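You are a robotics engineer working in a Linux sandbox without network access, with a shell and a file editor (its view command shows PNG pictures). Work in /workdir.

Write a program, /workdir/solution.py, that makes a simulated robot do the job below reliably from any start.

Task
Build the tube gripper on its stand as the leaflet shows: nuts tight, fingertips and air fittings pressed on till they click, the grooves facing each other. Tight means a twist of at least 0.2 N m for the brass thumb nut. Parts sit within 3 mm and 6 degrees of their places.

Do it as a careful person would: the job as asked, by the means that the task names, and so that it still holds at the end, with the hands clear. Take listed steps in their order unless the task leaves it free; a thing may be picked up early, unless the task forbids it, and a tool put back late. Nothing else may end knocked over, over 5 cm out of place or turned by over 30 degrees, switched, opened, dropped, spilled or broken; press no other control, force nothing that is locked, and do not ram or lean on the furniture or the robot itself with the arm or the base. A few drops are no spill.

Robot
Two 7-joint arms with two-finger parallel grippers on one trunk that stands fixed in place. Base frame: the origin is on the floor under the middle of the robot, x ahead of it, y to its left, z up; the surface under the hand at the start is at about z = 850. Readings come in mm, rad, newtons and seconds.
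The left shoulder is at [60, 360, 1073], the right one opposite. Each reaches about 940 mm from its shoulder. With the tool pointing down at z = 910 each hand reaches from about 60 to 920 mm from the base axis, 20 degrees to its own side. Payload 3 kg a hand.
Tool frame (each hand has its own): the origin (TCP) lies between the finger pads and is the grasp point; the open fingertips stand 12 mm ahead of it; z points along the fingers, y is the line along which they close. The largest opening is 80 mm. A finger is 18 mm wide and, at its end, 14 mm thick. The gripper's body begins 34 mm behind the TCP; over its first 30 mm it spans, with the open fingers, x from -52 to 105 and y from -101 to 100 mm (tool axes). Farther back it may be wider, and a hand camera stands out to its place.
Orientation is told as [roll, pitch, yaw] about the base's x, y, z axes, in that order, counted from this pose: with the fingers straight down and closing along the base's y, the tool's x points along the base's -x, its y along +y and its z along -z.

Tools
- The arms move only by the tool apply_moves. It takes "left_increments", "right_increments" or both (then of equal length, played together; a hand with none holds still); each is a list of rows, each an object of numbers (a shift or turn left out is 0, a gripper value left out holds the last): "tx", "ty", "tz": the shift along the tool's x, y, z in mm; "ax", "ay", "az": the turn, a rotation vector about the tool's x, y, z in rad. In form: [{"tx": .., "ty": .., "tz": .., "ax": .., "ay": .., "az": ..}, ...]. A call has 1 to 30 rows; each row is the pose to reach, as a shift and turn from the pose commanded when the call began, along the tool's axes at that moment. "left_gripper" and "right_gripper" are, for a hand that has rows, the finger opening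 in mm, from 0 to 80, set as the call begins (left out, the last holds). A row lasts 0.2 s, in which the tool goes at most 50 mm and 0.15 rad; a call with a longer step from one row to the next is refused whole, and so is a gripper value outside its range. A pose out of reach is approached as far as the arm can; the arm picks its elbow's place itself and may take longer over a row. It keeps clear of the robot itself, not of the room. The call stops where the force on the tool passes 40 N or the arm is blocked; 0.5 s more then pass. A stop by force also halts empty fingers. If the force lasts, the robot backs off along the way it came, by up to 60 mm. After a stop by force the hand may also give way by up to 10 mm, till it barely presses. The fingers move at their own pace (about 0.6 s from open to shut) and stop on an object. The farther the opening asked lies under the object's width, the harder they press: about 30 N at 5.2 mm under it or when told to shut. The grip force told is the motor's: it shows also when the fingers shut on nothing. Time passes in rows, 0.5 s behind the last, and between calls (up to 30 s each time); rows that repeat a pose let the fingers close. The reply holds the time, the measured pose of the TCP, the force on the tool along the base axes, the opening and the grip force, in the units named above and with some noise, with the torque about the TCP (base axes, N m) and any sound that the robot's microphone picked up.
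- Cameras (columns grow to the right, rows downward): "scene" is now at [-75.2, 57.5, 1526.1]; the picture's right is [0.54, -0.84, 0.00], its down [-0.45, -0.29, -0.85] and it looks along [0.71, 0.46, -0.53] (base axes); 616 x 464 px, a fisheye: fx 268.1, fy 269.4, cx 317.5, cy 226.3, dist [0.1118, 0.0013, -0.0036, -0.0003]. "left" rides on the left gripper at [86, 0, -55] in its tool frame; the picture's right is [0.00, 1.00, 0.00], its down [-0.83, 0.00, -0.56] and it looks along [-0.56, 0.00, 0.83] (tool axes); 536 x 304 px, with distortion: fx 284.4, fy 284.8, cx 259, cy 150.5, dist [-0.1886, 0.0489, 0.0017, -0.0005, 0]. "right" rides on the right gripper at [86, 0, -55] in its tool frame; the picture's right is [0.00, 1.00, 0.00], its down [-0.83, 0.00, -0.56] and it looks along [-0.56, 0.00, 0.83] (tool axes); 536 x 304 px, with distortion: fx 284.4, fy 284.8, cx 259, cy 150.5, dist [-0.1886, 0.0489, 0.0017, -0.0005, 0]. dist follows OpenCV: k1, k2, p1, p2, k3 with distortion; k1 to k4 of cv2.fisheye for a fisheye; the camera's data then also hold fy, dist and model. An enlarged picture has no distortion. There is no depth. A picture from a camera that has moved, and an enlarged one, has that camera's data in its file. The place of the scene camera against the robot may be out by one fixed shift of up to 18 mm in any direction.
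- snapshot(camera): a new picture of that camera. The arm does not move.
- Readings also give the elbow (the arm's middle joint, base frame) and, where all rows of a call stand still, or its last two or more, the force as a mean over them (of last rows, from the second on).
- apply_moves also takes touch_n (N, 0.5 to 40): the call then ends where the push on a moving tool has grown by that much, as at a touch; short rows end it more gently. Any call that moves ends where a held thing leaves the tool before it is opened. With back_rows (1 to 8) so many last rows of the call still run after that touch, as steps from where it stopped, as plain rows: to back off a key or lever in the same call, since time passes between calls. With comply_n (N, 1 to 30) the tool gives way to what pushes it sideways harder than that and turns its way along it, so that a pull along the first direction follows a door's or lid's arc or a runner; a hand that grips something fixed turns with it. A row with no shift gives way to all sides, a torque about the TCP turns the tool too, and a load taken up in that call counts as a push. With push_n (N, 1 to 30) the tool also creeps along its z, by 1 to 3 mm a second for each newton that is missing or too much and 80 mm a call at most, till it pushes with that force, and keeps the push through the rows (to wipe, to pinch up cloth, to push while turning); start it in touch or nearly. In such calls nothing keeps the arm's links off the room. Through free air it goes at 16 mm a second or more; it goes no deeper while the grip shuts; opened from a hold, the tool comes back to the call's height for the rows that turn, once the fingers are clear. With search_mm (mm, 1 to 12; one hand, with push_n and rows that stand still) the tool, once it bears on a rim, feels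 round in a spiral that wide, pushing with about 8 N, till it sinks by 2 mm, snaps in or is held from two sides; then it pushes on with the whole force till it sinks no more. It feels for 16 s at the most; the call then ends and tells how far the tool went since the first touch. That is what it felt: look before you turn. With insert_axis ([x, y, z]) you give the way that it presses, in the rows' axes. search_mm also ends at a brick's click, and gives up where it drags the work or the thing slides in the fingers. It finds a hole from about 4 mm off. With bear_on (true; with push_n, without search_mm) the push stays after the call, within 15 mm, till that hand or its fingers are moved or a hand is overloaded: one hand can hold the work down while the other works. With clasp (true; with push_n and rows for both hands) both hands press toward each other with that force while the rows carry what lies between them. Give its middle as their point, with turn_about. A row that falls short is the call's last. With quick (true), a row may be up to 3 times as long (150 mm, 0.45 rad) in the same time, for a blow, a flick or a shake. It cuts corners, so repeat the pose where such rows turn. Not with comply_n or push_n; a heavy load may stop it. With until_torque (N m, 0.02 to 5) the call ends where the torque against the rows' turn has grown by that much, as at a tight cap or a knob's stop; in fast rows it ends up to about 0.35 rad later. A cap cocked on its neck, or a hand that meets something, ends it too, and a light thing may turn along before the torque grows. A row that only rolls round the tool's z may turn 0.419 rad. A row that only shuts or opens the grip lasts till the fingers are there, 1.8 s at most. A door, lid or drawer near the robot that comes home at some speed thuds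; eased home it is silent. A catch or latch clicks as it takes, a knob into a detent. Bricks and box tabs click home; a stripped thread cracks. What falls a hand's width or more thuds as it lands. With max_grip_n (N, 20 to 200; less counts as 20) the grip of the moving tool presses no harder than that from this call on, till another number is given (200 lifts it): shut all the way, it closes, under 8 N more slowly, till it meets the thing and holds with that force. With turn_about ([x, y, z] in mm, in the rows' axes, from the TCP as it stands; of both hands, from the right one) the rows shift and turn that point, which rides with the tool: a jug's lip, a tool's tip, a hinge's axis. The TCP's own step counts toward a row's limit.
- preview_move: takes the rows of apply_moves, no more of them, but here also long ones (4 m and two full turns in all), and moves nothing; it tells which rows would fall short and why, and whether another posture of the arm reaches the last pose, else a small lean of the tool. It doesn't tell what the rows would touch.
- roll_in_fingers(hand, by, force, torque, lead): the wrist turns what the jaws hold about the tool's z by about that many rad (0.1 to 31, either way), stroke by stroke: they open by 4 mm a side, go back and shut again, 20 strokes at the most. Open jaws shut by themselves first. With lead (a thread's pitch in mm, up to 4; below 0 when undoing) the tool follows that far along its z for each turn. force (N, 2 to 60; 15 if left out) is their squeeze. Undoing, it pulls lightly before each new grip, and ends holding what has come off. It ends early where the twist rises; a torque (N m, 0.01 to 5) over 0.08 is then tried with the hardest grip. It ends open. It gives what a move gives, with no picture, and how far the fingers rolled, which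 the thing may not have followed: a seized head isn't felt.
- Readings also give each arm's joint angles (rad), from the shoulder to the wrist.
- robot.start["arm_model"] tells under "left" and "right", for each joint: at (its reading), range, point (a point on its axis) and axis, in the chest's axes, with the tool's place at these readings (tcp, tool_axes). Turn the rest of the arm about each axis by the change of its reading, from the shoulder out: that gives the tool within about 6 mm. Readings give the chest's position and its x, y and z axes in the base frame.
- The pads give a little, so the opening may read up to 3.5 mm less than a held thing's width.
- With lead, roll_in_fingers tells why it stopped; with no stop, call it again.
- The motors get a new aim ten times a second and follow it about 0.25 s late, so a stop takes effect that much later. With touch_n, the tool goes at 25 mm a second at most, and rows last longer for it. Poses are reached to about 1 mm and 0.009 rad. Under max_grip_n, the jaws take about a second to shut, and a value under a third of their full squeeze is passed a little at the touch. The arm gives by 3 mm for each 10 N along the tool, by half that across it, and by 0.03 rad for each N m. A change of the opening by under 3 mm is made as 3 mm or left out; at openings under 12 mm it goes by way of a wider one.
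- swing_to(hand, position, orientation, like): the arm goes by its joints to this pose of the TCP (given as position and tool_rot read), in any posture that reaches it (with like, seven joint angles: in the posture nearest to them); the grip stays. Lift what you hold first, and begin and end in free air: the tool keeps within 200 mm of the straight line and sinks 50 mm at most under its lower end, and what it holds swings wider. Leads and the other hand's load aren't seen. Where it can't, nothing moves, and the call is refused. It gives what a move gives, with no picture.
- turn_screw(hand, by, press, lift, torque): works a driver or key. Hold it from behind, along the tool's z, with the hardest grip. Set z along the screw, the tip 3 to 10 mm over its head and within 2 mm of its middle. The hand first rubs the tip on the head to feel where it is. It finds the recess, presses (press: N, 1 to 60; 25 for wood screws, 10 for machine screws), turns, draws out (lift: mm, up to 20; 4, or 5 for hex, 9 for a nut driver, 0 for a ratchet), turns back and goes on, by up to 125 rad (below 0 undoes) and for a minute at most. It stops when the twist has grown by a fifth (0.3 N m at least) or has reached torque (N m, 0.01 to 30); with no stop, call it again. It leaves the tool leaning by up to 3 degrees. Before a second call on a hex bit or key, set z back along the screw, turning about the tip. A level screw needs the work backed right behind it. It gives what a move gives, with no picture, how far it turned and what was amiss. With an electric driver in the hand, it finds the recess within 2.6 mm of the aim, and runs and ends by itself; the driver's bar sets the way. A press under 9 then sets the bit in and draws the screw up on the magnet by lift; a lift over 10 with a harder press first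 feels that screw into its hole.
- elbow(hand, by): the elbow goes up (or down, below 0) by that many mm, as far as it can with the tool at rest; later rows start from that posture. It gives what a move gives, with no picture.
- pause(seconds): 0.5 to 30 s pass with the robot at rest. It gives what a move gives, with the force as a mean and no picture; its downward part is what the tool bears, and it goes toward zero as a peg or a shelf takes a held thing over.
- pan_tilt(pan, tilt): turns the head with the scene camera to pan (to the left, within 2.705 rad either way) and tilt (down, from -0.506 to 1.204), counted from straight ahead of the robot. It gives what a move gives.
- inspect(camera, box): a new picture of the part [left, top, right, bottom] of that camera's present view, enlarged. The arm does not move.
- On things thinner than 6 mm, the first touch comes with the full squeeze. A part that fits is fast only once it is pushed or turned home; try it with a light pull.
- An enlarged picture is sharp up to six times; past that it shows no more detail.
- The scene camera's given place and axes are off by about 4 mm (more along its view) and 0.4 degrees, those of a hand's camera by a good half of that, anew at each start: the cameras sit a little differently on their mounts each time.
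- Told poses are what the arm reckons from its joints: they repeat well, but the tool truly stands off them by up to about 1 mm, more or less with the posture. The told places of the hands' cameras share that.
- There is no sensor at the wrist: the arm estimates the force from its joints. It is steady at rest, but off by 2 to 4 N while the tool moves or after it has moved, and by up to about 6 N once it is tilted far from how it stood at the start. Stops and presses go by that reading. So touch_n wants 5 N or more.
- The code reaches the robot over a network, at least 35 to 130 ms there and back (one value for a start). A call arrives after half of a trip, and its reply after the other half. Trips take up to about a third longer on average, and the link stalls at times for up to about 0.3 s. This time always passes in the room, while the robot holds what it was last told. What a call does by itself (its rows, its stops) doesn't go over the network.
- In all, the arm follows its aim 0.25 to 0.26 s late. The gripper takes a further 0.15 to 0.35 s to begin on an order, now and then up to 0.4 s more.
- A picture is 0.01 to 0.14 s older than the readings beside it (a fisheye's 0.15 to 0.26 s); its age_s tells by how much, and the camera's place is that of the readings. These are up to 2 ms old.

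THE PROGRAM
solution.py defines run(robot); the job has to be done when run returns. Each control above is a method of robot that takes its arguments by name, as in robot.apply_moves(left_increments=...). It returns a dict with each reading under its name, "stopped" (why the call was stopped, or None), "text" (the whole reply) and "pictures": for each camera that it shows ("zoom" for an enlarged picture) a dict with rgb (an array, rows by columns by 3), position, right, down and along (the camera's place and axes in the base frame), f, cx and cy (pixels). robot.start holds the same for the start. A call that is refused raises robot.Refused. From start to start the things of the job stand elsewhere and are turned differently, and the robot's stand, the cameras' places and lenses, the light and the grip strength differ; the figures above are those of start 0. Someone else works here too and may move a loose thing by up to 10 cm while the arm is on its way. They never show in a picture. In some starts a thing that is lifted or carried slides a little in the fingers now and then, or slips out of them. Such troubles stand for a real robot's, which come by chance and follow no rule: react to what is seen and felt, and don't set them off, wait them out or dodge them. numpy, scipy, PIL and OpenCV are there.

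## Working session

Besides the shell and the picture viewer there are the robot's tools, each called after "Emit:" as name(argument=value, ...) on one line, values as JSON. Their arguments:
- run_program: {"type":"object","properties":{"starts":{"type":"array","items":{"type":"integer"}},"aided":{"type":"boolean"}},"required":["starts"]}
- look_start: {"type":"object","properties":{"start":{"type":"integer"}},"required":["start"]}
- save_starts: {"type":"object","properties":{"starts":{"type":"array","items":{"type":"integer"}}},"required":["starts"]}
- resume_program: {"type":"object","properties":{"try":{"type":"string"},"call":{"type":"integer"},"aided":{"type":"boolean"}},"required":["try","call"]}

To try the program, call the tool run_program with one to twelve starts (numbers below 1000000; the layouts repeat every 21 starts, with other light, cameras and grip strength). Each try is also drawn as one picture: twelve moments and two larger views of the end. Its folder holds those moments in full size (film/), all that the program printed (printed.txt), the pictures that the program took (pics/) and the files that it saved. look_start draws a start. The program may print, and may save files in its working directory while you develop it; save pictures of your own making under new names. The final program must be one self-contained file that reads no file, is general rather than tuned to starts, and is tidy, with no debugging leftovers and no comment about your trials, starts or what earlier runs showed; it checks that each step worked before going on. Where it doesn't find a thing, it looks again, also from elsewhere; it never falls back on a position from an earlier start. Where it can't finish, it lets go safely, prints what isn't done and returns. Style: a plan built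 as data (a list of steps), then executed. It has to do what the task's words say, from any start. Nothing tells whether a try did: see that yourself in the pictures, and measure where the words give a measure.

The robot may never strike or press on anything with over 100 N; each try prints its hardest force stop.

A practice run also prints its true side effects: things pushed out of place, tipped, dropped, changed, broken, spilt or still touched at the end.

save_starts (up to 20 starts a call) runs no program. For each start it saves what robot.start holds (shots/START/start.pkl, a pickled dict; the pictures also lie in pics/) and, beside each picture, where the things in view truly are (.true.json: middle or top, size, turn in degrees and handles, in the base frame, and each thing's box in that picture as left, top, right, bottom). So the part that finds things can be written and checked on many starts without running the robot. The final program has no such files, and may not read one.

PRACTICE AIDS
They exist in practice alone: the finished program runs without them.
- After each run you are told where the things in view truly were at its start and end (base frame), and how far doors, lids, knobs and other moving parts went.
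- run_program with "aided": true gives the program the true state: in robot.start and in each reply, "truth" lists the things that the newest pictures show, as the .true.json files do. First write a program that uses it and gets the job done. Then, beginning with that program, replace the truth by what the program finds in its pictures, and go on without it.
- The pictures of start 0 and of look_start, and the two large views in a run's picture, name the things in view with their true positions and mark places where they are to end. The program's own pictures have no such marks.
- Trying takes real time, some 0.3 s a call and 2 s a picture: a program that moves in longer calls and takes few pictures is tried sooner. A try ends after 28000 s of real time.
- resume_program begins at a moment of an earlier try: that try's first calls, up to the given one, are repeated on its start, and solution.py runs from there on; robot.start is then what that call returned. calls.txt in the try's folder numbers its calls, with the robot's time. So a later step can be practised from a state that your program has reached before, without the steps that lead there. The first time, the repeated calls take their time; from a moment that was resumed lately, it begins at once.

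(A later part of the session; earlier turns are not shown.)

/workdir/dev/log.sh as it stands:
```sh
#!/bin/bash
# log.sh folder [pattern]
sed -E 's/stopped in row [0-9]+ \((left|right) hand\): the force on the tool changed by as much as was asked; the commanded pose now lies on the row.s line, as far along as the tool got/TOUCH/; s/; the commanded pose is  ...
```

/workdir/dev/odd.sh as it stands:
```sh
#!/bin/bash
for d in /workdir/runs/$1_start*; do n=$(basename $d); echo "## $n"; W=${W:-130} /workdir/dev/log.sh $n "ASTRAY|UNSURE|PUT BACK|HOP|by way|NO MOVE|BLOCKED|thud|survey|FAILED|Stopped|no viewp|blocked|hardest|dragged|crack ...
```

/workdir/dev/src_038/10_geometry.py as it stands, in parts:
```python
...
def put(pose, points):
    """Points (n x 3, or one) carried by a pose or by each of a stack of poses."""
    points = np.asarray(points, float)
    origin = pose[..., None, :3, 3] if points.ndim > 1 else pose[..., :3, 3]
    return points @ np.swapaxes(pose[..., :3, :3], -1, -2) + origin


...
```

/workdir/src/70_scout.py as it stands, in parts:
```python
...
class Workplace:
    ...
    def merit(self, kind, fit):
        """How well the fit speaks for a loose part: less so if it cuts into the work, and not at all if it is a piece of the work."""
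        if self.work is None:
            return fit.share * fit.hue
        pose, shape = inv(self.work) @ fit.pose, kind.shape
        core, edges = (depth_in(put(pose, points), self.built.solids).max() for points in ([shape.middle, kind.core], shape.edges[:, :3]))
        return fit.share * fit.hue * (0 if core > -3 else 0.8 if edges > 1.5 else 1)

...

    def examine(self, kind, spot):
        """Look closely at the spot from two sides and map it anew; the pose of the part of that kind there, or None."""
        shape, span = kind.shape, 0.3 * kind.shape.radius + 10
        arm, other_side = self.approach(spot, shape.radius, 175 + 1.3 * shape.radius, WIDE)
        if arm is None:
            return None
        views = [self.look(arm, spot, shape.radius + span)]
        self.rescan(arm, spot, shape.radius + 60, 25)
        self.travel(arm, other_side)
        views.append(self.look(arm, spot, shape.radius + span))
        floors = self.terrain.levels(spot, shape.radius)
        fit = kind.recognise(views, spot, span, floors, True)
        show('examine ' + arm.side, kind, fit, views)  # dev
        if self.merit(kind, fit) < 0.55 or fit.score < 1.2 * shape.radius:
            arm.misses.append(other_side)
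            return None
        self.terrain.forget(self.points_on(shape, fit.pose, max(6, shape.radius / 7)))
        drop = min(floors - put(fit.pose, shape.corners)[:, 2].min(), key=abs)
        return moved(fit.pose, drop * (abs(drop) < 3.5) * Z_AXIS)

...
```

View /tmp/m.png

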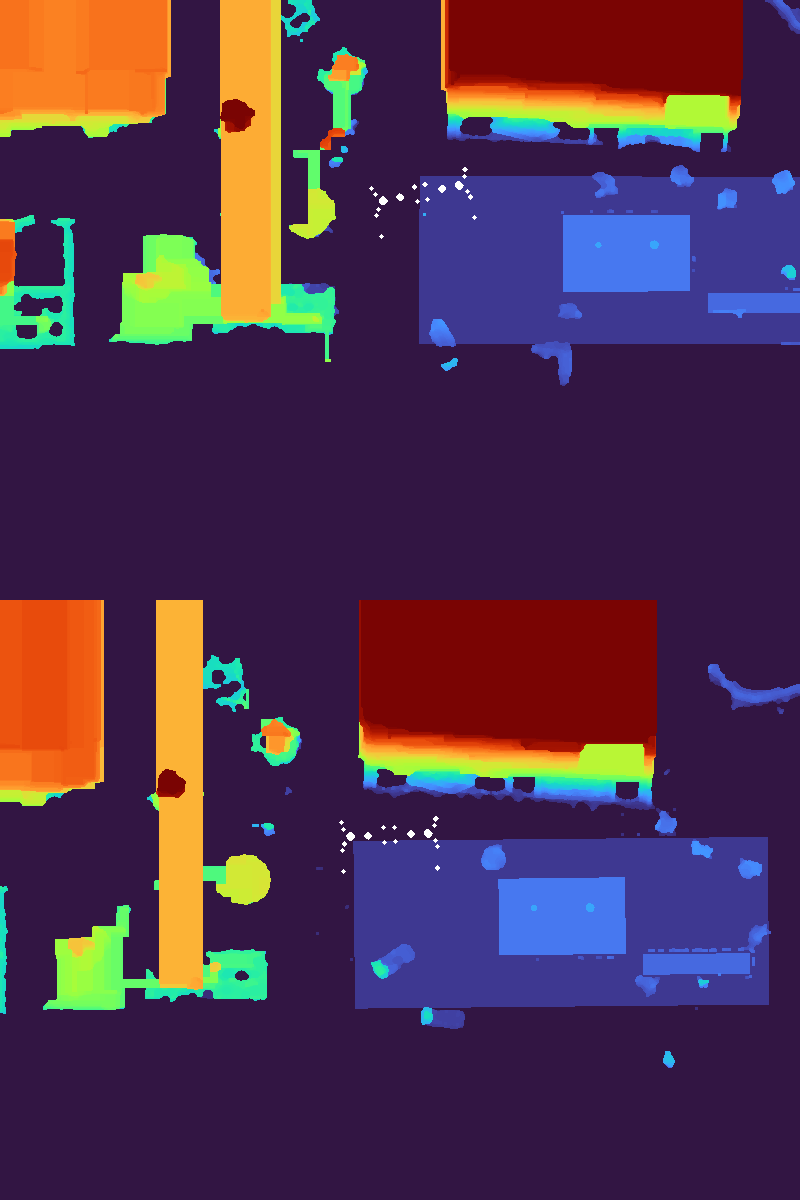

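View /workdir/runs/040_start133/fits/0346_examine.jpg

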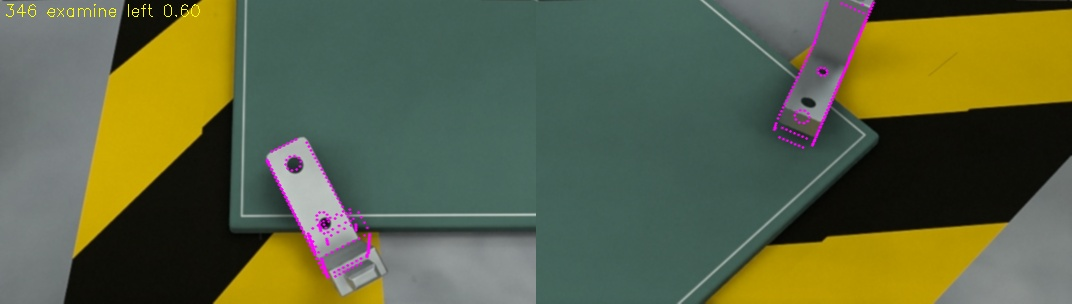

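```bash
cd /workdir; dev/e.sh <<'EOF'
sub('70_scout.py', '''    def examine(self, kind, spot):
        """Look closely at the spot from two sides and map it anew; the pose of the part of that kind there, or None."""
''', '''    def examine(self, kind, spot, centred=False):
        """Look closely at the spot from two sides and map it anew; the pose of the part of that kind there, or None."""
''')
sub('70_scout.py', '''        if self.merit(kind, fit) < 0.55 or fit.score < 1.2 * shape.radius:
''', '''        merit, middle = self.merit(kind, fit), put(fit.pose, shape.middle)
        if 0.5 < merit < 0.72 and norm((middle - spot)[:2]) > span and not centred:
            return self.examine(kind, middle, True)
        if merit < 0.55 or fit.score < 1.2 * shape.radius:
''')
EOF
python build.py; for s in 102 103; do echo "#### $s"; W=170 dev/log.sh 040_start$s | grep -B3 -A6 ASTRAY | cut -c1-170 | head -70; done
```

```text
1989 lines
#### 102
 318 523s examine left thumb nut 0.77 score 52 col 0.88 at [429.4 -3.8 858.4] up [-0. -0. 1.] low 850.4
 318 523s move left final width 25.2 tcp in part [-0. 0. 14.] pick [-0. -50.] put [-0. -45.] to [663. 131. 931.] up [0. -0. 1.] cpu 139 mem 191
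 321 531s pregrasp thumb nut 0.06 score -46 col 0.04 at [430. 0.3 858.9] up [0. -0. 1.] low 850.9 d [0.55 4.13 -0.1 ] [-0. 0. -0.] deg UNSURE
 321 531s ASTRAY (array([429.44, -3.85, 859.03]),)
 335 555s examine right thumb nut 0.42 score 2 col 0.02 at [447. 3.3 864.4] up [-0.93 -0.01 -0.38] low 849.7 UNSURE
 343 566s likely thumb nut [(0.87, [743.0, 178.0]), (0.69, [404.0, 46.0]), (0.69, [404.0, 46.0]), (0.32, [620.0, -92.0])]
 357 591s examine left thumb nut 0.74 score 49 col 0.76 at [404.6 48.9 858.6] up [-0.01 -0.01 1. ] low 850.5
 357 591s move left final width 25.2 tcp in part [-0. 0. 18.] pick [-1. -5.] put [-0. -45.] to [663. 131. 931.] up [0. -0. 1.] cpu 147 mem 199
 360 599s pregrasp thumb nut 0.73 score 45 col 0.93 at [404. 48.6 858.4] up [0. -0.01 1. ] low 850.3 d [-0.62 -0.24 -0.66] [-0.1 0.2 -0.2] deg
 365 606s descent None [0.07 -0.17 0.08] gap 25.0 25.2
--
 936 1496s move left rest width 28 tcp in part [-9.6 -6.2 14. ] pick [5. -19.] put [5. -135.] to [446. -10. 858.] up [-1. -0. 0.] cpu 206 mem 221
 940 1507s pregrasp air fitting 0.88 score 48 col 0.94 at [493.9 6.4 856.7] up [-1. -0. -0.01] low 849.6 d [0.42 -0.02 -1.32] [0. -0. -0.6] deg
 943 1511s descent None [-0.48 -0.14 -0.02] gap 26.9 28
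 946 1518s ASTRAY (array([440.78, 4.22, 882.55]),)
 956 1532s examine left air fitting 0.86 score 52 col 0.86 at [437.4 0.1 856.9] up [1. 0. -0.02] low 849.7
 956 1532s move right final width 14 tcp in part [-8.8 0. 24.8] pick [51. 136.] put [-40. 0.] to [623. 205. 885.] up [0. -0. 1.] cpu 210 mem 221
 961 1545s swung left [-0.2 -0.58 -0.07 2.3 -0.04 1.42 -0.26]
 965 1554s pregrasp air fitting 0.89 score 49 col 0.79 at [438.5 -0.9 857.7] up [-1. 0. -0.02] low 850.6 d [1.09 -0.97 -0.44] [0. 0. 0.2] deg
 970 1560s descent None [0.38 0.25 0.1 ] gap 12.5 14
 974 1568s work 0.74 score 492 at [652. 187.4 923.4] up [0. 0. 1.] low 859.9 d [-0.33 0.07 0.21] [0.1 -0. 0.5] deg
#### 103
 275 496s move right final width 25.2 tcp in part [-0. 0. 18.] pick [1. 20.] put [0. 44.] to [631. 101. 931.] up [-0. -0. 1.] cpu 140 mem 185
 278 504s pregrasp thumb nut 0.75 score 48 at [777.6 -101.1 859.7] up [-0. -0. 1.] low 851.6 d [-0.01 0.19 0.6 ] [0.2 -0. -0. ] deg
 283 510s descent None [0.19 -0.14 0.06] gap 25.2 25.2
 285 513s ASTRAY (array([740.84, -51.19, 912.6 ]),)
 295 523s examine right thumb nut 0.33 score -9 col 0.02 at [733.2 -46.6 873.4] up [0.88 -0.14 0.45] low 860.5 UNSURE
 302 532s likely thumb nut [(0.8, [763.0, -10.0]), (0.8, [763.0, -10.0]), (0.79, [763.0, -10.0]), (0.74, [765.0, -90.0])]
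 312 545s examine right thumb nut 0.76 score 50 col 0.88 at [761.4 -9.3 860.1] up [-0.01 -0. 1. ] low 852.1
 312 545s move right final width 25.2 tcp in part [-0. 0. 18.] pick [0. 25.] put [0. 44.] to [631. 101. 931.] up [-0. -0. 1.] cpu 148 mem 186
 315 551s pregrasp thumb nut 0.74 score 46 at [761.6 -8.9 859.1] up [-0. 0.01 1. ] low 851.0 d [0.2 0.34 0.04] [0.2 -0. -0.1] deg
 320 557s descent None [0.39 -0.31 -0.21] gap 25.2 25.2
--
 556 909s move left final width 25.2 tcp in part [-0. 0. 18.] pick [-1. -51.] put [-0. -45.] to [632. 218. 931.] up [0. 0. 1.] cpu 163 mem 200
 563 927s pregrasp thumb nut 0.70 score 40 col 0.93 at [407.8 4. 858.7] up [0.01 0.01 1. ] low 850.7 d [-0.6 -0.35 -0.38] [0.3 0.4 0.2] deg
 568 933s descent None [-0.38 -0.02 -0.49] gap 25.2 25.2
 569 934s ASTRAY (array([407.35, 3.8 , 912.94]),)
 579 945s examine left thumb nut 0.43 score 4 col 0.02 at [403.2 13.4 862.1] up [0.93 -0. 0.37] low 848.9 UNSURE
 587 956s likely thumb nut [(0.73, [384.0, -29.0]), (0.22, [582.0, -19.0]), (0.21, [582.0, -204.0])]
 601 980s examine right thumb nut 0.76 score 69 col 0.92 at [385.9 -28.1 859.9] up [-0.01 0.02 -1. ] low 851.6
 601 980s move left rest width 25.2 tcp in part [0.2 0. -0.8] pick [-24. -136.] put [45. -135.] to [398. -5. 868.] up [0.94 0. -0.34] cpu 172 mem 209
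 606 995s swung right [-0.2 -0.58 -0.07 2.3 -0.04 1.42 -0.26]
 610 1004s pregrasp thumb nut 0.78 score 55 col 0.90 at [385.9 -27.8 859.4] up [0.02 -0. -1. ] low 851.2 d [-0.09 0.31 0.13] [-0. 0.2 0.3] deg
--
 975 1602s move left rest width 14 tcp in part [-9. 0. 5.] pick [-0. -57.] put [0. -45.] to [394. 10. 858.] up [-1. -0. 0.] cpu 232 mem 221
 978 1612s pregrasp air fitting 0.85 score 52 col 0.84 at [537.4 220.4 865.1] up [-1. 0. -0.] low 858.0 d [0.84 -0.68 -0.88] [0.3 0.2 -0.2] deg
 983 1618s descent None [-0.15 -0.46 -0.13] gap 12.8 14
 984 1620s ASTRAY (array([531.75, 228. , 927.33]),)
 994 1631s examine left air fitting 0.43 score 3 col 0.01 at [540.9 246.8 867.1] up [0.88 0.18 0.45] low 857.9 UNSURE
1002 1643s likely air fitting [(0.53, [583.0, -202.0]), (0.52, [515.0, -103.0]), (0.51, [516.0, -104.0]), (0.5, [530.0, 247.0])]
1012 1663s examine left air fitting 0.78 score 43 col 0.84 at [531.3 248.5 864.9] up [1. 0. -0.01] low 857.8
1012 1663s move left rest width 14 tcp in part [8.7 0. 15.7] pick [14. 96.] put [15. -45.] to [413. -10. 858.] up [1. 0. 0.] cpu 247 mem 223
1015 1671s pregrasp air fitting 0.79 score 44 col 0.82 at [531.4 249.1 865.4] up [1. -0. -0.02] low 858.2 d [0.15 0.56 -0.77] [0.1 0. 0.1] deg
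1020 1678s descent None [-0.28 -0.23 -0.38] gap 12.6 14
--
1208 2013s move left final width 13.7 tcp in part [-0.2 0. 34. ] pick [-5. -44.] put [-5. 0.] to [589. 214. 879.] up [0. -0. 1.] cpu 286 mem 234
1215 2033s pregrasp jaw sensor 0.81 score 54 col 0.79 at [584.9 -18.2 880.3] up [0. -0. 1.] low 858.8 d [-0.36 -0.37 -0.27] [-0.2 0.2 -0. ] deg
1220 2040s descent None [0.18 -0.49 0.35] gap 12.4 13.7
1222 2042s ASTRAY (array([585.78, 15.9 , 968.29]),)
1232 2053s examine left jaw sensor 0.28 score -15 col 0.02 at [567.8 18.1 868.9] up [0.99 0.15 -0.01] low 862.0 UNSURE
1240 2065s likely jaw sensor [(0.6, [612.0, 42.0]), (0.42, [615.0, 95.0]), (0.15, [585.0, 476.0]), (0.09, [805.0, 70.0])]
1250 2082s examine left jaw sensor 0.76 score 46 col 0.93 at [615.9 42.6 865.8] up [1. 0.01 0.04] low 858.9
1250 2082s move right rest width 12.0 tcp in part [-9. 0. 14.] pick [-3. 120.] put [0. 45.] to [388. -15. 858.] up [-1. -0. 0.] cpu 298 mem 242
1257 2103s pregrasp jaw sensor 0.87 score 60 col 0.73 at [616.3 43.5 865.8] up [-1. 0. 0.05] low 858.9 d [0.45 0.94 -0.08] [0.1 0. -0.3] deg
1262 2109s descent None [-0.08 -0.36 0.12] gap 12.4 12.0
```

Emit:
run_program(starts=[107,108,109,110,111,113,114,115,116,117])

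```text
start 107: the program ran to its end; ended at 1484 s after 913 calls; force stops 0; side effects: none; picture: runs/041_start107/film.png
truly, at the start (base frame, mm): service stand middle [676.0, 143.0, 873.0], turned -93.0 degrees; gripper body middle [747.0, 385.0, 891.0], turned 73.0 degrees; gripper finger middle [607.0, 344.0, 885.0], turned 59.0 degrees; jaw sensor middle [547.0, 27.0, 879.0], turned -43.0 degrees; gripper finger middle [593.0, 282.0, 885.0], turned -31.0 degrees; jaw sensor middle [621.0, -252.0, 871.0], turned 56.0 degrees; grooved fingertip middle [684.0, -13.0, 869.0], turned 35.0 degrees; brass thumb nut middle [769.0, -47.0, 866.0], turned 77.0 degrees; air fitting middle [558.0, 109.0, 865.0], turned 161.0 degrees; grooved fingertip middle [641.0, -105.0, 869.0], turned 54.0 degrees; brass thumb nut middle [787.0, 147.0, 866.0], turned 4.0 degrees; air fitting middle [577.0, -174.0, 857.0], turned -107.0 degrees; blank tube middle [571.0, 576.0, 905.0], turned -90.0 degrees; gripper kit board middle [668.0, 143.0, 860.0], turned -93.0 degrees; sample tube middle [571.0, 628.0, 905.0], turned -90.0 degrees; glass test tube middle [597.0, 627.0, 905.0], turned -90.0 degrees
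truly, at the end (base frame, mm): service stand middle [676.0, 143.0, 873.0], turned -93.0 degrees; gripper body middle [673.0, 144.0, 908.0], turned -93.0 degrees; gripper finger middle [686.0, 104.0, 949.0], turned -94.0 degrees; jaw sensor middle [650.0, 199.0, 900.0], turned -16.0 degrees; gripper finger middle [691.0, 182.0, 949.0], turned 88.0 degrees; jaw sensor middle [643.0, 92.0, 900.0], turned 92.0 degrees; grooved fingertip middle [688.0, 129.0, 975.0], turned -93.0 degrees; brass thumb nut middle [685.0, 85.0, 939.0], turned 59.0 degrees; air fitting middle [648.0, 163.0, 898.0], turned 171.0 degrees; grooved fingertip middle [689.0, 156.0, 975.0], turned 87.0 degrees; brass thumb nut middle [692.0, 201.0, 939.0], turned 109.0 degrees; air fitting middle [646.0, 127.0, 898.0], turned -103.0 degrees; blank tube middle [571.0, 576.0, 905.0], turned -90.0 degrees; sample tube middle [571.0, 628.0, 905.0], turned -90.0 degrees; glass test tube middle [597.0, 627.0, 905.0], turned -90.0 degrees; cream tube rack middle [585.0, 640.0, 881.0], turned -90.0 degrees
The gripper is built.

start 108: the program ran to its end; ended at 1858 s after 1093 calls; force stops 0; side effects: none; picture: runs/041_start108/film.png
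truly, at the start (base frame, mm): service stand middle [683.0, 139.0, 873.0], turned -90.0 degrees; gripper body middle [719.0, 440.0, 891.0], turned 68.0 degrees; gripper finger middle [552.0, 356.0, 885.0], turned 88.0 degrees; jaw sensor middle [528.0, 87.0, 871.0], turned -98.0 degrees; gripper finger middle [564.0, 137.0, 885.0], turned -98.0 degrees; jaw sensor middle [518.0, 44.0, 871.0], turned -133.0 degrees; grooved fingertip middle [706.0, -125.0, 869.0], turned 99.0 degrees; brass thumb nut middle [797.0, 264.0, 866.0], turned -126.0 degrees; air fitting middle [715.0, -187.0, 857.0], turned -32.0 degrees; grooved fingertip middle [799.0, -53.0, 869.0], turned 74.0 degrees; brass thumb nut middle [662.0, -114.0, 866.0], turned 5.0 degrees; air fitting middle [624.0, -198.0, 857.0], turned 23.0 degrees; gripper kit board middle [675.0, 139.0, 860.0], turned -90.0 degrees; gripper leaflet middle [938.0, 212.0, 983.0], turned -88.0 degrees
truly, at the end (base frame, mm): service stand middle [685.0, 140.0, 873.0], turned -90.0 degrees; gripper body middle [681.0, 139.0, 908.0], turned -90.0 degrees; gripper finger middle [697.0, 100.0, 949.0], turned -90.0 degrees; jaw sensor middle [655.0, 85.0, 900.0], turned 169.0 degrees; gripper finger middle [697.0, 178.0, 949.0], turned 92.0 degrees; jaw sensor middle [655.0, 194.0, 900.0], turned -102.0 degrees; grooved fingertip middle [697.0, 126.0, 975.0], turned -90.0 degrees; brass thumb nut middle [697.0, 197.0, 939.0], turned 165.0 degrees; air fitting middle [655.0, 121.0, 898.0], turned 136.0 degrees; grooved fingertip middle [697.0, 153.0, 975.0], turned 89.0 degrees; brass thumb nut middle [697.0, 81.0, 939.0], turned -21.0 degrees; air fitting middle [655.0, 157.0, 898.0], turned -134.0 degrees; blank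 tube middle [571.0, 626.0, 905.0], turned -90.0 degrees; cream tube rack middle [585.0, 690.0, 881.0], turned -90.0 degrees
The gripper is built.

start 109: the program ran to its end; ended at 1679 s after 1016 calls; force stops 0; side effects: none; picture: runs/041_start109/film.png
truly, at the start (base frame, mm): service stand middle [604.0, 52.0, 873.0], turned -91.0 degrees; gripper body middle [648.0, 242.0, 891.0], turned 69.0 degrees; gripper finger middle [528.0, 440.0, 877.0], turned 4.0 degrees; jaw sensor middle [517.0, 87.0, 879.0], turned -5.0 degrees; gripper finger middle [476.0, -67.0, 885.0], turned -78.0 degrees; jaw sensor middle [488.0, -163.0, 879.0], turned -118.0 degrees; grooved fingertip middle [638.0, -228.0, 869.0], turned 60.0 degrees; brass thumb nut middle [686.0, -215.0, 866.0], turned 178.0 degrees; air fitting middle [499.0, 43.0, 865.0], turned 72.0 degrees; grooved fingertip middle [642.0, -109.0, 869.0], turned 82.0 degrees; brass thumb nut middle [769.0, -215.0, 858.0], turned -44.0 degrees; air fitting middle [523.0, -329.0, 857.0], turned 92.0 degrees; gripper kit board middle [596.0, 52.0, 860.0], turned -91.0 degrees; blank tube middle [521.0, 526.0, 905.0], turned -90.0 degrees; sample tube middle [521.0, 578.0, 905.0], turned -90.0 degrees; glass test tube middle [547.0, 577.0, 905.0], turned -90.0 degrees
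truly, at the end (base frame, mm): service stand middle [605.0, 52.0, 873.0], turned -91.0 degrees; gripper body middle [601.0, 52.0, 908.0], turned -91.0 degrees; gripper finger middle [616.0, 13.0, 949.0], turned -91.0 degrees; jaw sensor middle [574.0, -1.0, 900.0], turned -37.0 degrees; gripper finger middle [617.0, 91.0, 949.0], turned 90.0 degrees; jaw sensor middle [576.0, 106.0, 900.0], turned -64.0 degrees; grooved fingertip middle [617.0, 39.0, 975.0], turned -91.0 degrees; brass thumb nut middle [616.0, -6.0, 939.0], turned -171.0 degrees; air fitting middle [575.0, 71.0, 898.0], turned 140.0 degrees; grooved fingertip middle [617.0, 65.0, 975.0], turned 89.0 degrees; brass thumb nut middle [618.0, 110.0, 939.0], turned -49.0 degrees; air fitting middle [574.0, 35.0, 898.0], turned 12.0 degrees; blank tube middle [521.0, 526.0, 905.0], turned -90.0 degrees; sample tube middle [521.0, 578.0, 905.0], turned -90.0 degrees; glass test tube middle [547.0, 577.0, 905.0], turned -90.0 degrees; cream tube rack middle [535.0, 590.0, 881.0], turned -90.0 degrees
The gripper is built.

start 110: the program ran to its end; ended at 1523 s after 925 calls; force stops 0; side effects: none; picture: runs/041_start110/film.png
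truly, at the start (base frame, mm): service stand middle [618.0, 60.0, 873.0], turned -90.0 degrees; gripper body middle [654.0, 308.0, 891.0], turned -61.0 degrees; gripper finger middle [513.0, 264.0, 885.0], turned 91.0 degrees; jaw sensor middle [500.0, -132.0, 879.0], turned -114.0 degrees; gripper finger middle [521.0, 162.0, 885.0], turned 118.0 degrees; jaw sensor middle [720.0, -232.0, 879.0], turned 144.0 degrees; grooved fingertip middle [727.0, 95.0, 869.0], turned -79.0 degrees; brass thumb nut middle [731.0, -13.0, 866.0], turned -135.0 degrees; air fitting middle [474.0, 32.0, 859.0], turned -162.0 degrees; grooved fingertip middle [668.0, -228.0, 869.0], turned -165.0 degrees; brass thumb nut middle [668.0, -133.0, 866.0], turned -153.0 degrees; air fitting middle [588.0, 180.0, 865.0], turned 36.0 degrees; gripper kit board middle [610.0, 60.0, 860.0], turned -90.0 degrees; gripper leaflet middle [892.0, 126.0, 983.0], turned -95.0 degrees
truly, at the end (base frame, mm): service stand middle [619.0, 61.0, 873.0], turned -90.0 degrees; gripper body middle [615.0, 61.0, 908.0], turned -90.0 degrees; gripper finger middle [631.0, 22.0, 949.0], turned -90.0 degrees; jaw sensor middle [589.0, 115.0, 900.0], turned -91.0 degrees; gripper finger middle [631.0, 100.0, 949.0], turned 91.0 degrees; jaw sensor middle [589.0, 7.0, 900.0], turned 168.0 degrees; grooved fingertip middle [631.0, 75.0, 975.0], turned 90.0 degrees; brass thumb nut middle [631.0, 119.0, 939.0], turned -135.0 degrees; air fitting middle [589.0, 79.0, 898.0], turned -163.0 degrees; grooved fingertip middle [631.0, 48.0, 975.0], turned -90.0 degrees; brass thumb nut middle [631.0, 3.0, 939.0], turned -155.0 degrees; air fitting middle [589.0, 43.0, 898.0], turned 144.0 degrees; sample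 tube middle [521.0, 578.0, 905.0], turned -90.0 degrees; cream tube rack middle [535.0, 590.0, 881.0], turned -90.0 degrees; lab beaker middle [680.0, 540.0, 897.0], turned -70.0 degrees
The gripper is built.

start 111: the program ran to its end; ended at 1614 s after 978 calls; force stops 0; side effects: none; picture: runs/041_start111/film.png
truly, at the start (base frame, mm): service stand middle [668.0, -40.0, 873.0], turned -90.0 degrees; gripper body middle [729.0, 152.0, 891.0], turned -70.0 degrees; gripper finger middle [513.0, 227.0, 877.0], turned 77.0 degrees; jaw sensor middle [553.0, -1.0, 879.0], turned 167.0 degrees; gripper finger middle [600.0, 332.0, 877.0], turned 33.0 degrees; jaw sensor middle [593.0, -348.0, 879.0], turned 40.0 degrees; grooved fingertip middle [816.0, -73.0, 861.0], turned 108.0 degrees; brass thumb nut middle [831.0, -290.0, 858.0], turned 116.0 degrees; air fitting middle [510.0, 139.0, 857.0], turned 6.0 degrees; grooved fingertip middle [771.0, 13.0, 869.0], turned 99.0 degrees; brass thumb nut middle [679.0, -281.0, 866.0], turned 83.0 degrees; air fitting middle [565.0, -154.0, 865.0], turned 92.0 degrees; gripper kit board middle [660.0, -40.0, 860.0], turned -90.0 degrees; blank tube middle [571.0, 426.0, 905.0], turned -90.0 degrees; lab beaker middle [730.0, 440.0, 897.0], turned -70.0 degrees; glass test tube middle [597.0, 477.0, 905.0], turned -90.0 degrees
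truly, at the end (base frame, mm): service stand middle [669.0, -40.0, 873.0], turned -90.0 degrees; gripper body middle [666.0, -39.0, 908.0], turned -90.0 degrees; gripper finger middle [682.0, -79.0, 949.0], turned -90.0 degrees; jaw sensor middle [640.0, -93.0, 900.0], turned -178.0 degrees; gripper finger middle [682.0, 0.0, 949.0], turned 92.0 degrees; jaw sensor middle [640.0, 15.0, 900.0], turned -35.0 degrees; grooved fingertip middle [683.0, -26.0, 975.0], turned 90.0 degrees; brass thumb nut middle [682.0, 19.0, 939.0], turned 107.0 degrees; air fitting middle [640.0, -57.0, 898.0], turned -167.0 degrees; grooved fingertip middle [682.0, -53.0, 975.0], turned -90.0 degrees; brass thumb nut middle [682.0, -97.0, 939.0], turned 128.0 degrees; air fitting middle [640.0, -21.0, 898.0], turned -117.0 degrees; sample tube middle [571.0, 478.0, 905.0], turned -90.0 degrees; blank tube middle [571.0, 426.0, 905.0], turned -90.0 degrees; glass test tube middle [597.0, 477.0, 905.0], turned -90.0 degrees; cream tube rack middle [585.0, 490.0, 881.0], turned -90.0 degrees
The gripper is built.

start 113: the program ran to its end; ended at 1410 s after 886 calls; force stops 0; side effects: none; picture: runs/041_start113/film.png
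truly, at the start (base frame, mm): service stand middle [618.0, 210.0, 873.0], turned -90.0 degrees; gripper body middle [699.0, 487.0, 891.0], turned -96.0 degrees; gripper finger middle [501.0, 463.0, 885.0], turned 123.0 degrees; jaw sensor middle [575.0, 31.0, 879.0], turned -137.0 degrees; gripper finger middle [486.0, 328.0, 885.0], turned -93.0 degrees; jaw sensor middle [486.0, -29.0, 879.0], turned 17.0 degrees; grooved fingertip middle [770.0, 67.0, 861.0], turned 115.0 degrees; brass thumb nut middle [635.0, 373.0, 866.0], turned 129.0 degrees; air fitting middle [552.0, -140.0, 857.0], turned 22.0 degrees; grooved fingertip middle [754.0, -79.0, 859.0], turned 91.0 degrees; brass thumb nut middle [765.0, 252.0, 858.0], turned 16.0 degrees; air fitting middle [603.0, -96.0, 865.0], turned -17.0 degrees; gripper kit board middle [610.0, 210.0, 860.0], turned -90.0 degrees
truly, at the end (base frame, mm): service stand middle [618.0, 209.0, 873.0], turned -90.0 degrees; gripper body middle [614.0, 209.0, 908.0], turned -90.0 degrees; gripper finger middle [630.0, 248.0, 949.0], turned 91.0 degrees; jaw sensor middle [588.0, 263.0, 900.0], turned -98.0 degrees; gripper finger middle [631.0, 170.0, 949.0], turned -89.0 degrees; jaw sensor middle [588.0, 155.0, 900.0], turned 62.0 degrees; grooved fingertip middle [630.0, 195.0, 975.0], turned -90.0 degrees; brass thumb nut middle [630.0, 151.0, 939.0], turned 40.0 degrees; air fitting middle [588.0, 191.0, 898.0], turned -151.0 degrees; grooved fingertip middle [630.0, 222.0, 975.0], turned 90.0 degrees; brass thumb nut middle [630.0, 267.0, 939.0], turned -33.0 degrees; air fitting middle [588.0, 227.0, 898.0], turned 140.0 degrees; sample tube middle [521.0, 728.0, 905.0], turned -90.0 degrees; cream tube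 rack middle [535.0, 740.0, 881.0], turned -90.0 degrees
The gripper is built.

start 114: the program ran to its end; ended at 1851 s after 1085 calls; force stops 0; side effects: none; picture: runs/041_start114/film.png
truly, at the start (base frame, mm): service stand middle [663.0, 188.0, 873.0], turned -88.0 degrees; gripper body middle [692.0, 486.0, 891.0], turned -10.0 degrees; gripper finger middle [568.0, 551.0, 877.0], turned 145.0 degrees; jaw sensor middle [637.0, -36.0, 879.0], turned -111.0 degrees; gripper finger middle [539.0, 468.0, 885.0], turned 141.0 degrees; jaw sensor middle [614.0, -104.0, 879.0], turned -145.0 degrees; grooved fingertip middle [811.0, 45.0, 860.0], turned -28.0 degrees; brass thumb nut middle [780.0, -50.0, 866.0], turned -52.0 degrees; air fitting middle [527.0, -113.0, 857.0], turned 158.0 degrees; grooved fingertip middle [811.0, 94.0, 859.0], turned -178.0 degrees; brass thumb nut middle [654.0, 40.0, 866.0], turned 72.0 degrees; air fitting middle [554.0, 251.0, 865.0], turned -33.0 degrees; gripper kit board middle [655.0, 188.0, 860.0], turned -88.0 degrees; blank tube middle [571.0, 676.0, 905.0], turned -90.0 degrees; sample tube middle [571.0, 728.0, 905.0], turned -90.0 degrees; glass test tube middle [597.0, 727.0, 905.0], turned -90.0 degrees
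truly, at the end (base frame, mm): service stand middle [663.0, 188.0, 873.0], turned -88.0 degrees; gripper body middle [659.0, 187.0, 908.0], turned -87.0 degrees; gripper finger middle [673.0, 227.0, 949.0], turned 94.0 degrees; jaw sensor middle [636.0, 132.0, 900.0], turned -74.0 degrees; gripper finger middle [677.0, 149.0, 949.0], turned -88.0 degrees; jaw sensor middle [631.0, 240.0, 900.0], turned -133.0 degrees; grooved fingertip middle [675.0, 202.0, 975.0], turned 92.0 degrees; brass thumb nut middle [672.0, 246.0, 939.0], turned -33.0 degrees; air fitting middle [634.0, 168.0, 898.0], turned 43.0 degrees; grooved fingertip middle [676.0, 175.0, 975.0], turned -88.0 degrees; brass thumb nut middle [678.0, 130.0, 939.0], turned 60.0 degrees; air fitting middle [632.0, 204.0, 898.0], turned 154.0 degrees; blank tube middle [571.0, 676.0, 905.0], turned -90.0 degrees; sample tube middle [571.0, 728.0, 905.0], turned -90.0 degrees; glass test tube middle [597.0, 727.0, 905.0], turned -90.0 degrees
The gripper is built.

start 115: the program ran to its end; ended at 1798 s after 1167 calls; force stops 0; side effects: none; picture: runs/041_start115/film.png
truly, at the start (base frame, mm): service stand middle [618.0, 210.0, 873.0], turned -90.0 degrees; gripper body middle [694.0, 405.0, 891.0], turned -170.0 degrees; gripper finger middle [491.0, 511.0, 885.0], turned 120.0 degrees; jaw sensor middle [509.0, 266.0, 879.0], turned -46.0 degrees; gripper finger middle [508.0, 210.0, 885.0], turned -160.0 degrees; jaw sensor middle [470.0, -11.0, 871.0], turned -21.0 degrees; grooved fingertip middle [782.0, -77.0, 861.0], turned -26.0 degrees; brass thumb nut middle [635.0, -14.0, 866.0], turned 47.0 degrees; air fitting middle [549.0, -85.0, 865.0], turned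 -160.0 degrees; grooved fingertip middle [603.0, 40.0, 869.0], turned -44.0 degrees; brass thumb nut middle [704.0, -43.0, 866.0], turned -19.0 degrees; air fitting middle [605.0, -92.0, 865.0], turned 50.0 degrees; gripper kit board middle [610.0, 210.0, 860.0], turned -90.0 degrees; blank tube middle [521.0, 676.0, 905.0], turned -90.0 degrees
truly, at the end (base frame, mm): service stand middle [618.0, 210.0, 873.0], turned -90.0 degrees; gripper body middle [614.0, 210.0, 908.0], turned -90.0 degrees; gripper finger middle [630.0, 248.0, 949.0], turned 91.0 degrees; jaw sensor middle [589.0, 263.0, 900.0], turned 0.0 degrees; gripper finger middle [630.0, 171.0, 949.0], turned -90.0 degrees; jaw sensor middle [588.0, 155.0, 900.0], turned 23.0 degrees; grooved fingertip middle [631.0, 223.0, 975.0], turned 90.0 degrees; brass thumb nut middle [631.0, 267.0, 939.0], turned 29.0 degrees; air fitting middle [588.0, 228.0, 898.0], turned -171.0 degrees; grooved fingertip middle [630.0, 196.0, 975.0], turned -90.0 degrees; brass thumb nut middle [630.0, 151.0, 939.0], turned -35.0 degrees; air fitting middle [588.0, 192.0, 898.0], turned -146.0 degrees; blank tube middle [521.0, 676.0, 905.0], turned -90.0 degrees; sample tube middle [521.0, 728.0, 905.0], turned -90.0 degrees; glass test tube middle [547.0, 727.0, 905.0], turned -90.0 degrees; cream tube rack middle [535.0, 740.0, 881.0], turned -90.0 degrees
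The gripper is built.

start 116: the program ran to its end; ended at 1563 s after 980 calls; force stops 0; side effects: none; picture: runs/041_start116/film.png
truly, at the start (base frame, mm): service stand middle [668.0, 60.0, 873.0], turned -90.0 degrees; gripper body middle [686.0, 398.0, 889.0], turned -169.0 degrees; gripper finger middle [568.0, 57.0, 885.0], turned 3.0 degrees; jaw sensor middle [724.0, -290.0, 871.0], turned -44.0 degrees; gripper finger middle [564.0, 271.0, 885.0], turned -127.0 degrees; jaw sensor middle [553.0, 114.0, 879.0], turned -116.0 degrees; grooved fingertip middle [803.0, 81.0, 860.0], turned 76.0 degrees; brass thumb nut middle [732.0, -220.0, 866.0], turned -56.0 degrees; air fitting middle [514.0, -56.0, 857.0], turned 28.0 degrees; grooved fingertip middle [778.0, -61.0, 869.0], turned -63.0 degrees; brass thumb nut middle [823.0, -163.0, 858.0], turned -13.0 degrees; air fitting middle [627.0, -301.0, 857.0], turned 116.0 degrees; gripper kit board middle [660.0, 60.0, 860.0], turned -90.0 degrees; gripper leaflet middle [937.0, 104.0, 983.0], turned -86.0 degrees
truly, at the end (base frame, mm): service stand middle [668.0, 60.0, 873.0], turned -90.0 degrees; gripper body middle [664.0, 61.0, 908.0], turned -90.0 degrees; gripper finger middle [680.0, 100.0, 949.0], turned 91.0 degrees; jaw sensor middle [638.0, 115.0, 900.0], turned 2.0 degrees; gripper finger middle [681.0, 22.0, 949.0], turned -89.0 degrees; jaw sensor middle [638.0, 7.0, 900.0], turned -176.0 degrees; grooved fingertip middle [680.0, 74.0, 975.0], turned 91.0 degrees; brass thumb nut middle [681.0, 3.0, 939.0], turned -71.0 degrees; air fitting middle [638.0, 79.0, 898.0], turned 105.0 degrees; grooved fingertip middle [680.0, 47.0, 975.0], turned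 -89.0 degrees; brass thumb nut middle [680.0, 119.0, 939.0], turned -3.0 degrees; air fitting middle [638.0, 43.0, 898.0], turned 163.0 degrees; blank tube middle [571.0, 526.0, 905.0], turned -90.0 degrees; cream tube rack middle [585.0, 590.0, 881.0], turned -90.0 degrees; lab beaker middle [730.0, 540.0, 897.0], turned -70.0 degrees
The gripper is built.

start 117: the program ran to its end; ended at 1600 s after 962 calls; force stops 0; side effects: none; picture: runs/041_start117/film.png
truly, at the start (base frame, mm): service stand middle [653.0, 45.0, 873.0], turned -90.0 degrees; gripper body middle [704.0, 247.0, 891.0], turned 16.0 degrees; gripper finger middle [551.0, 155.0, 885.0], turned 29.0 degrees; jaw sensor middle [550.0, -122.0, 879.0], turned -146.0 degrees; gripper finger middle [654.0, 428.0, 877.0], turned -143.0 degrees; jaw sensor middle [616.0, -204.0, 879.0], turned -57.0 degrees; grooved fingertip middle [784.0, -2.0, 860.0], turned 0.0 degrees; brass thumb nut middle [737.0, -202.0, 866.0], turned -107.0 degrees; air fitting middle [549.0, 216.0, 865.0], turned -46.0 degrees; grooved fingertip middle [741.0, 137.0, 869.0], turned -53.0 degrees; brass thumb nut middle [761.0, -155.0, 866.0], turned 15.0 degrees; air fitting middle [724.0, -262.0, 865.0], turned -52.0 degrees; gripper kit board middle [645.0, 45.0, 860.0], turned -90.0 degrees; blank tube middle [571.0, 526.0, 905.0], turned -90.0 degrees; sample tube middle [571.0, 578.0, 905.0], turned -90.0 degrees; glass test tube middle [597.0, 577.0, 905.0], turned -90.0 degrees
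truly, at the end (base frame, mm): service stand middle [653.0, 45.0, 873.0], turned -90.0 degrees; gripper body middle [649.0, 45.0, 908.0], turned -90.0 degrees; gripper finger middle [665.0, 6.0, 949.0], turned -90.0 degrees; jaw sensor middle [623.0, 99.0, 900.0], turned -95.0 degrees; gripper finger middle [665.0, 84.0, 949.0], turned 91.0 degrees; jaw sensor middle [623.0, -9.0, 900.0], turned -12.0 degrees; grooved fingertip middle [666.0, 58.0, 975.0], turned 90.0 degrees; brass thumb nut middle [665.0, -13.0, 939.0], turned -111.0 degrees; air fitting middle [623.0, 63.0, 898.0], turned 141.0 degrees; grooved fingertip middle [665.0, 31.0, 975.0], turned -89.0 degrees; brass thumb nut middle [665.0, 103.0, 939.0], turned 6.0 degrees; air fitting middle [623.0, 27.0, 898.0], turned -173.0 degrees; blank tube middle [571.0, 526.0, 905.0], turned -90.0 degrees; sample tube middle [571.0, 578.0, 905.0], turned -90.0 degrees; glass test tube middle [597.0, 577.0, 905.0], turned -90.0 degrees; cream tube rack middle [585.0, 590.0, 881.0], turned -90.0 degrees
The gripper is built.
```

```bash
cd /workdir; for d in runs/04[01]_start*; do n=$(basename $d); echo "$n clicks $(grep -c -E 'SOUND.*(snap|click)' $d/log.txt) proofs_stopped $(grep 'proof' $d/log.txt | grep -vc 'proof None') proofs $(grep -c proof $d/log.txt) thud $(grep -c thud $d/log.txt) astray $(grep -c ASTRAY $d/log.txt) | $(grep 'proof' $d/log.txt | grep -v 'proof None' | sed -E 's/.*proof //; s/stopped in row ([0-9]+).*(torque|force|blocked).* (-?[0-9.]+)$/r\1 \2 \3/' | tr '\n' ';' | cut -c1-100)"; done; N=14 W=150 dev/odd.sh 041; grep -h -i -E "heard|SOUND" runs/041_start117/log.txt | cut -c1-160 | head
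```

```text
040_start100 clicks 4 proofs_stopped 2 proofs 2 thud 0 astray 0 | r2 torque 0.03;r3 torque 0.09;
040_start101 clicks 4 proofs_stopped 2 proofs 2 thud 0 astray 0 | r2 torque 0.04;r3 torque 0.11;
040_start102 clicks 4 proofs_stopped 2 proofs 2 thud 0 astray 2 | r3 torque 0.09;r2 torque 0.02;
040_start103 clicks 4 proofs_stopped 2 proofs 2 thud 0 astray 4 | r2 torque 0.01;r3 torque 0.05;
040_start105 clicks 4 proofs_stopped 2 proofs 2 thud 0 astray 0 | r3 torque 0.13;r2 torque 0.03;
040_start106 clicks 4 proofs_stopped 2 proofs 2 thud 0 astray 0 | r4 torque 0.22;r2 torque 0.06;
040_start133 clicks 4 proofs_stopped 2 proofs 2 thud 0 astray 2 | r2 torque 0.03;r3 torque 0.13;
040_start139 clicks 4 proofs_stopped 2 proofs 2 thud 0 astray 1 | r3 torque 0.11;r3 torque 0.13;
040_start98 clicks 4 proofs_stopped 2 proofs 2 thud 0 astray 2 | r5 torque 0.4;r2 torque 0.01;
040_start99 clicks 4 proofs_stopped 2 proofs 2 thud 0 astray 0 | r3 torque 0.07;r2 torque 0.03;
041_start107 clicks 4 proofs_stopped 2 proofs 2 thud 0 astray 1 | r3 torque 0.11;r5 torque 0.33;
041_start108 clicks 4 proofs_stopped 2 proofs 2 thud 0 astray 6 | r2 torque -0.0;r13 torque 1.0;
041_start109 clicks 4 proofs_stopped 2 proofs 2 thud 0 astray 1 | r2 torque 0.02;r2 torque 0.01;
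041_start110 clicks 4 proofs_stopped 2 proofs 2 thud 0 astray 0 | r4 torque 0.25;r2 torque 0.02;
041_start111 clicks 4 proofs_stopped 2 proofs 2 thud 0 astray 1 | r2 torque 0.04;r2 torque 0.05;
041_start113 clicks 4 proofs_stopped 2 proofs 2 thud 0 astray 0 | r2 torque 0.0;r3 torque 0.18;
041_start114 clicks 4 proofs_stopped 2 proofs 2 thud 0 astray 0 | r4 torque 0.2;r3 torque 0.22;
041_start115 clicks 4 proofs_stopped 2 proofs 2 thud 0 astray 2 | r4 torque 0.22;r4 torque 0.15;
041_start116 clicks 4 proofs_stopped 2 proofs 2 thud 0 astray 0 | r3 torque 0.07;r3 torque 0.09;
041_start117 clicks 4 proofs_stopped 2 proofs 2 thud 0 astray 1 | r2 torque 0.01;r2 torque 0.03;
## 041_start107
 695 1110s pregrasp air fitting 0.06 score -34 col 0.03 at [577.6 -169.4 857.8] up [-1. -0. -0.02] low 850.6 d [0.48 3.93 -0.4 ] [-0. -0. -0.5] deg UN
 695 1110s ASTRAY (array([577.1 , -173.31, 858.17]),)
 708 1134s examine right air fitting 0.35 score -6 col 0.01 at [567.6 -172.5 865. ] up [0.95 -0.02 0.31] low 857.1 UNSURE
## 041_start108
 118 168s examine left finger 0.53 score 35 at [866.7 313. 877.9] up [-0.02 -0.46 -0.89] low 852.6 UNSURE
 212 343s ASTRAY (array([689.6 , 389.43, 928.4 ]),)
 265 459s ASTRAY (array([551.59, 334.61, 926.96]),)
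 285 495s ASTRAY (array([553.68, 315.61, 925.53]),)
 367 663s pregrasp thumb nut 0.08 score -43 col 0.04 at [666.4 -112.8 867.4] up [0. -0. 1.] low 859.4 d [4.09 0.54 0.41] [-0. -0. 0.] deg UNSURE
 367 663s ASTRAY (array([662.3 , -113.31, 867.03]),)
 381 689s examine right thumb nut 0.26 score -17 col 0.02 at [641.6 -113. 871.1] up [0.81 0.2 0.55] low 858.7 UNSURE
 740 1232s ASTRAY (array([587.25, -102.17, 908.44]),)
 971 1647s ASTRAY (array([537.2 , -127.47, 910.08]),)
## 041_start109
 156 243s ASTRAY (array([464.02, 51.84, 926.94]),)
 170 268s examine left jaw sensor 0.44 score 6 col 0.05 at [482. 59.6 864.6] up [1. 0. -0.] low 857.8 UNSURE
 743 1208s examine right air fitting 0.47 score 7 col 0.02 at [492.1 -162.7 878. ] up [-0.07 -0. 1. ] low 863.8 UNSURE
 845 1392s examine right air fitting 0.46 score 6 col 0.02 at [492.5 -162.1 877.1] up [-0.08 -0. 1. ] low 862.9 UNSURE
 868 1432s examine left air fitting 0.36 score -5 col 0.01 at [401.9 6.2 863.8] up [0.47 0.11 0.88] low 850.2 UNSURE
## 041_start110
## 041_start111
 284 502s pregrasp thumb nut 0.04 score -50 col 0.04 at [679.3 -283.2 867.1] up [-0. 0. 1.] low 859.1 d [0.15 -2.82 0.1 ] [0. 0. 0.] deg UNSURE
 284 502s ASTRAY (array([679.13, -280.34, 867.01]),)
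 294 515s examine right thumb nut 0.03 score -50 col 0.02 at [672.7 -278.7 871.2] up [0.84 0.07 0.54] low 858.5 UNSURE
## 041_start113
 774 1223s HOP None [-0.36 -0.12 1.08] [0. -0. 0.] [-0.23 0.77 0.76 1.46 -0.07 1.54 -2.33] [0.26 0.63 0.08 1.45 0.31 1.58 -2.58]
 774 1223s by way of home
## 041_start114
 116 171s examine left finger 0.53 score 34 at [870. 366.9 877.1] up [-0.02 -0.42 -0.91] low 851.4 UNSURE
 866 1440s NO MOVE
 873 1461s dragged [-25.55 10.58 0. ] None
 893 1499s by way of home
## 041_start115
 229 388s ASTRAY (array([561.8 , 390.64, 930.62]),)
 239 400s examine left finger 0.37 score -12 at [549.9 401.5 885.7] up [0.01 -0. 1. ] low 858.5 UNSURE
 636 1005s ASTRAY (array([615.15, 85.76, 950.07]),)
 928 1490s examine left jaw sensor 0.32 score -11 col 0.02 at [738.8 121.5 864.1] up [1. -0. 0.03] low 857.3 UNSURE
1011 1582s survey [608.09 209.46 858.98] 0.01 85873
1026 1612s examine left jaw sensor 0.46 score 8 col 0.02 at [811.4 171.5 856.4] up [0.98 -0.15 -0.13] low 847.6 UNSURE
1035 1624s examine left jaw sensor 0.47 score 9 col 0.12 at [840.9 319.3 869.6] up [0.84 0.06 0.54] low 853.6 UNSURE
1045 1639s examine left jaw sensor 0.44 score 5 col 0.03 at [824.5 101.3 875.4] up [0.25 0.07 -0.97] low 853.6 UNSURE
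1128 1728s survey [607.77 208.64 858.97] -0.0 95459
## 041_start116
 737 1134s examine left air fitting 0.39 score -1 col 0.02 at [454.4 85.5 865.8] up [0.08 0.05 1. ] low 851.6 UNSURE
 814 1273s examine left air fitting 0.36 score -5 col 0.01 at [463. 90.1 863.4] up [-0.14 -0. 0.99] low 849.1 UNSURE
## 041_start117
 138 202s NO MOVE
 144 221s dragged [0. 28.85 0. ] None
 249 444s seat finger 0.27 score -31 at [662.9 83.7 948.1] up [-0.01 0. 1. ] low 920.9 d [-0.05 -0.04 -0.65] [-0.3 0.1 1.1] deg UNSURE
 249 444s ASTRAY (array([663.04, 84.03, 949.32]),)
 252 448s seat finger 0.29 score -38 at [663.4 84.1 950.5] up [0.01 0.01 1. ] low 923.1 d [-0.04 0.06 1.32] [0.8 0.4 0.2] deg UNSURE
 254 454s seat finger 0.25 score -39 at [662.3 84. 943.2] up [0.02 -0.01 1. ] low 915.7 d [0.01 0.12 -5.45] [0.9 -0.3 0.9] deg UNSURE
 673  1098s SOUND heard: snap 'snap'
 768  1266s SOUND heard: snap 'snap'
 838  1383s SOUND heard: snap 'snap'
 892  1480s SOUND heard: snap 'snap'
```

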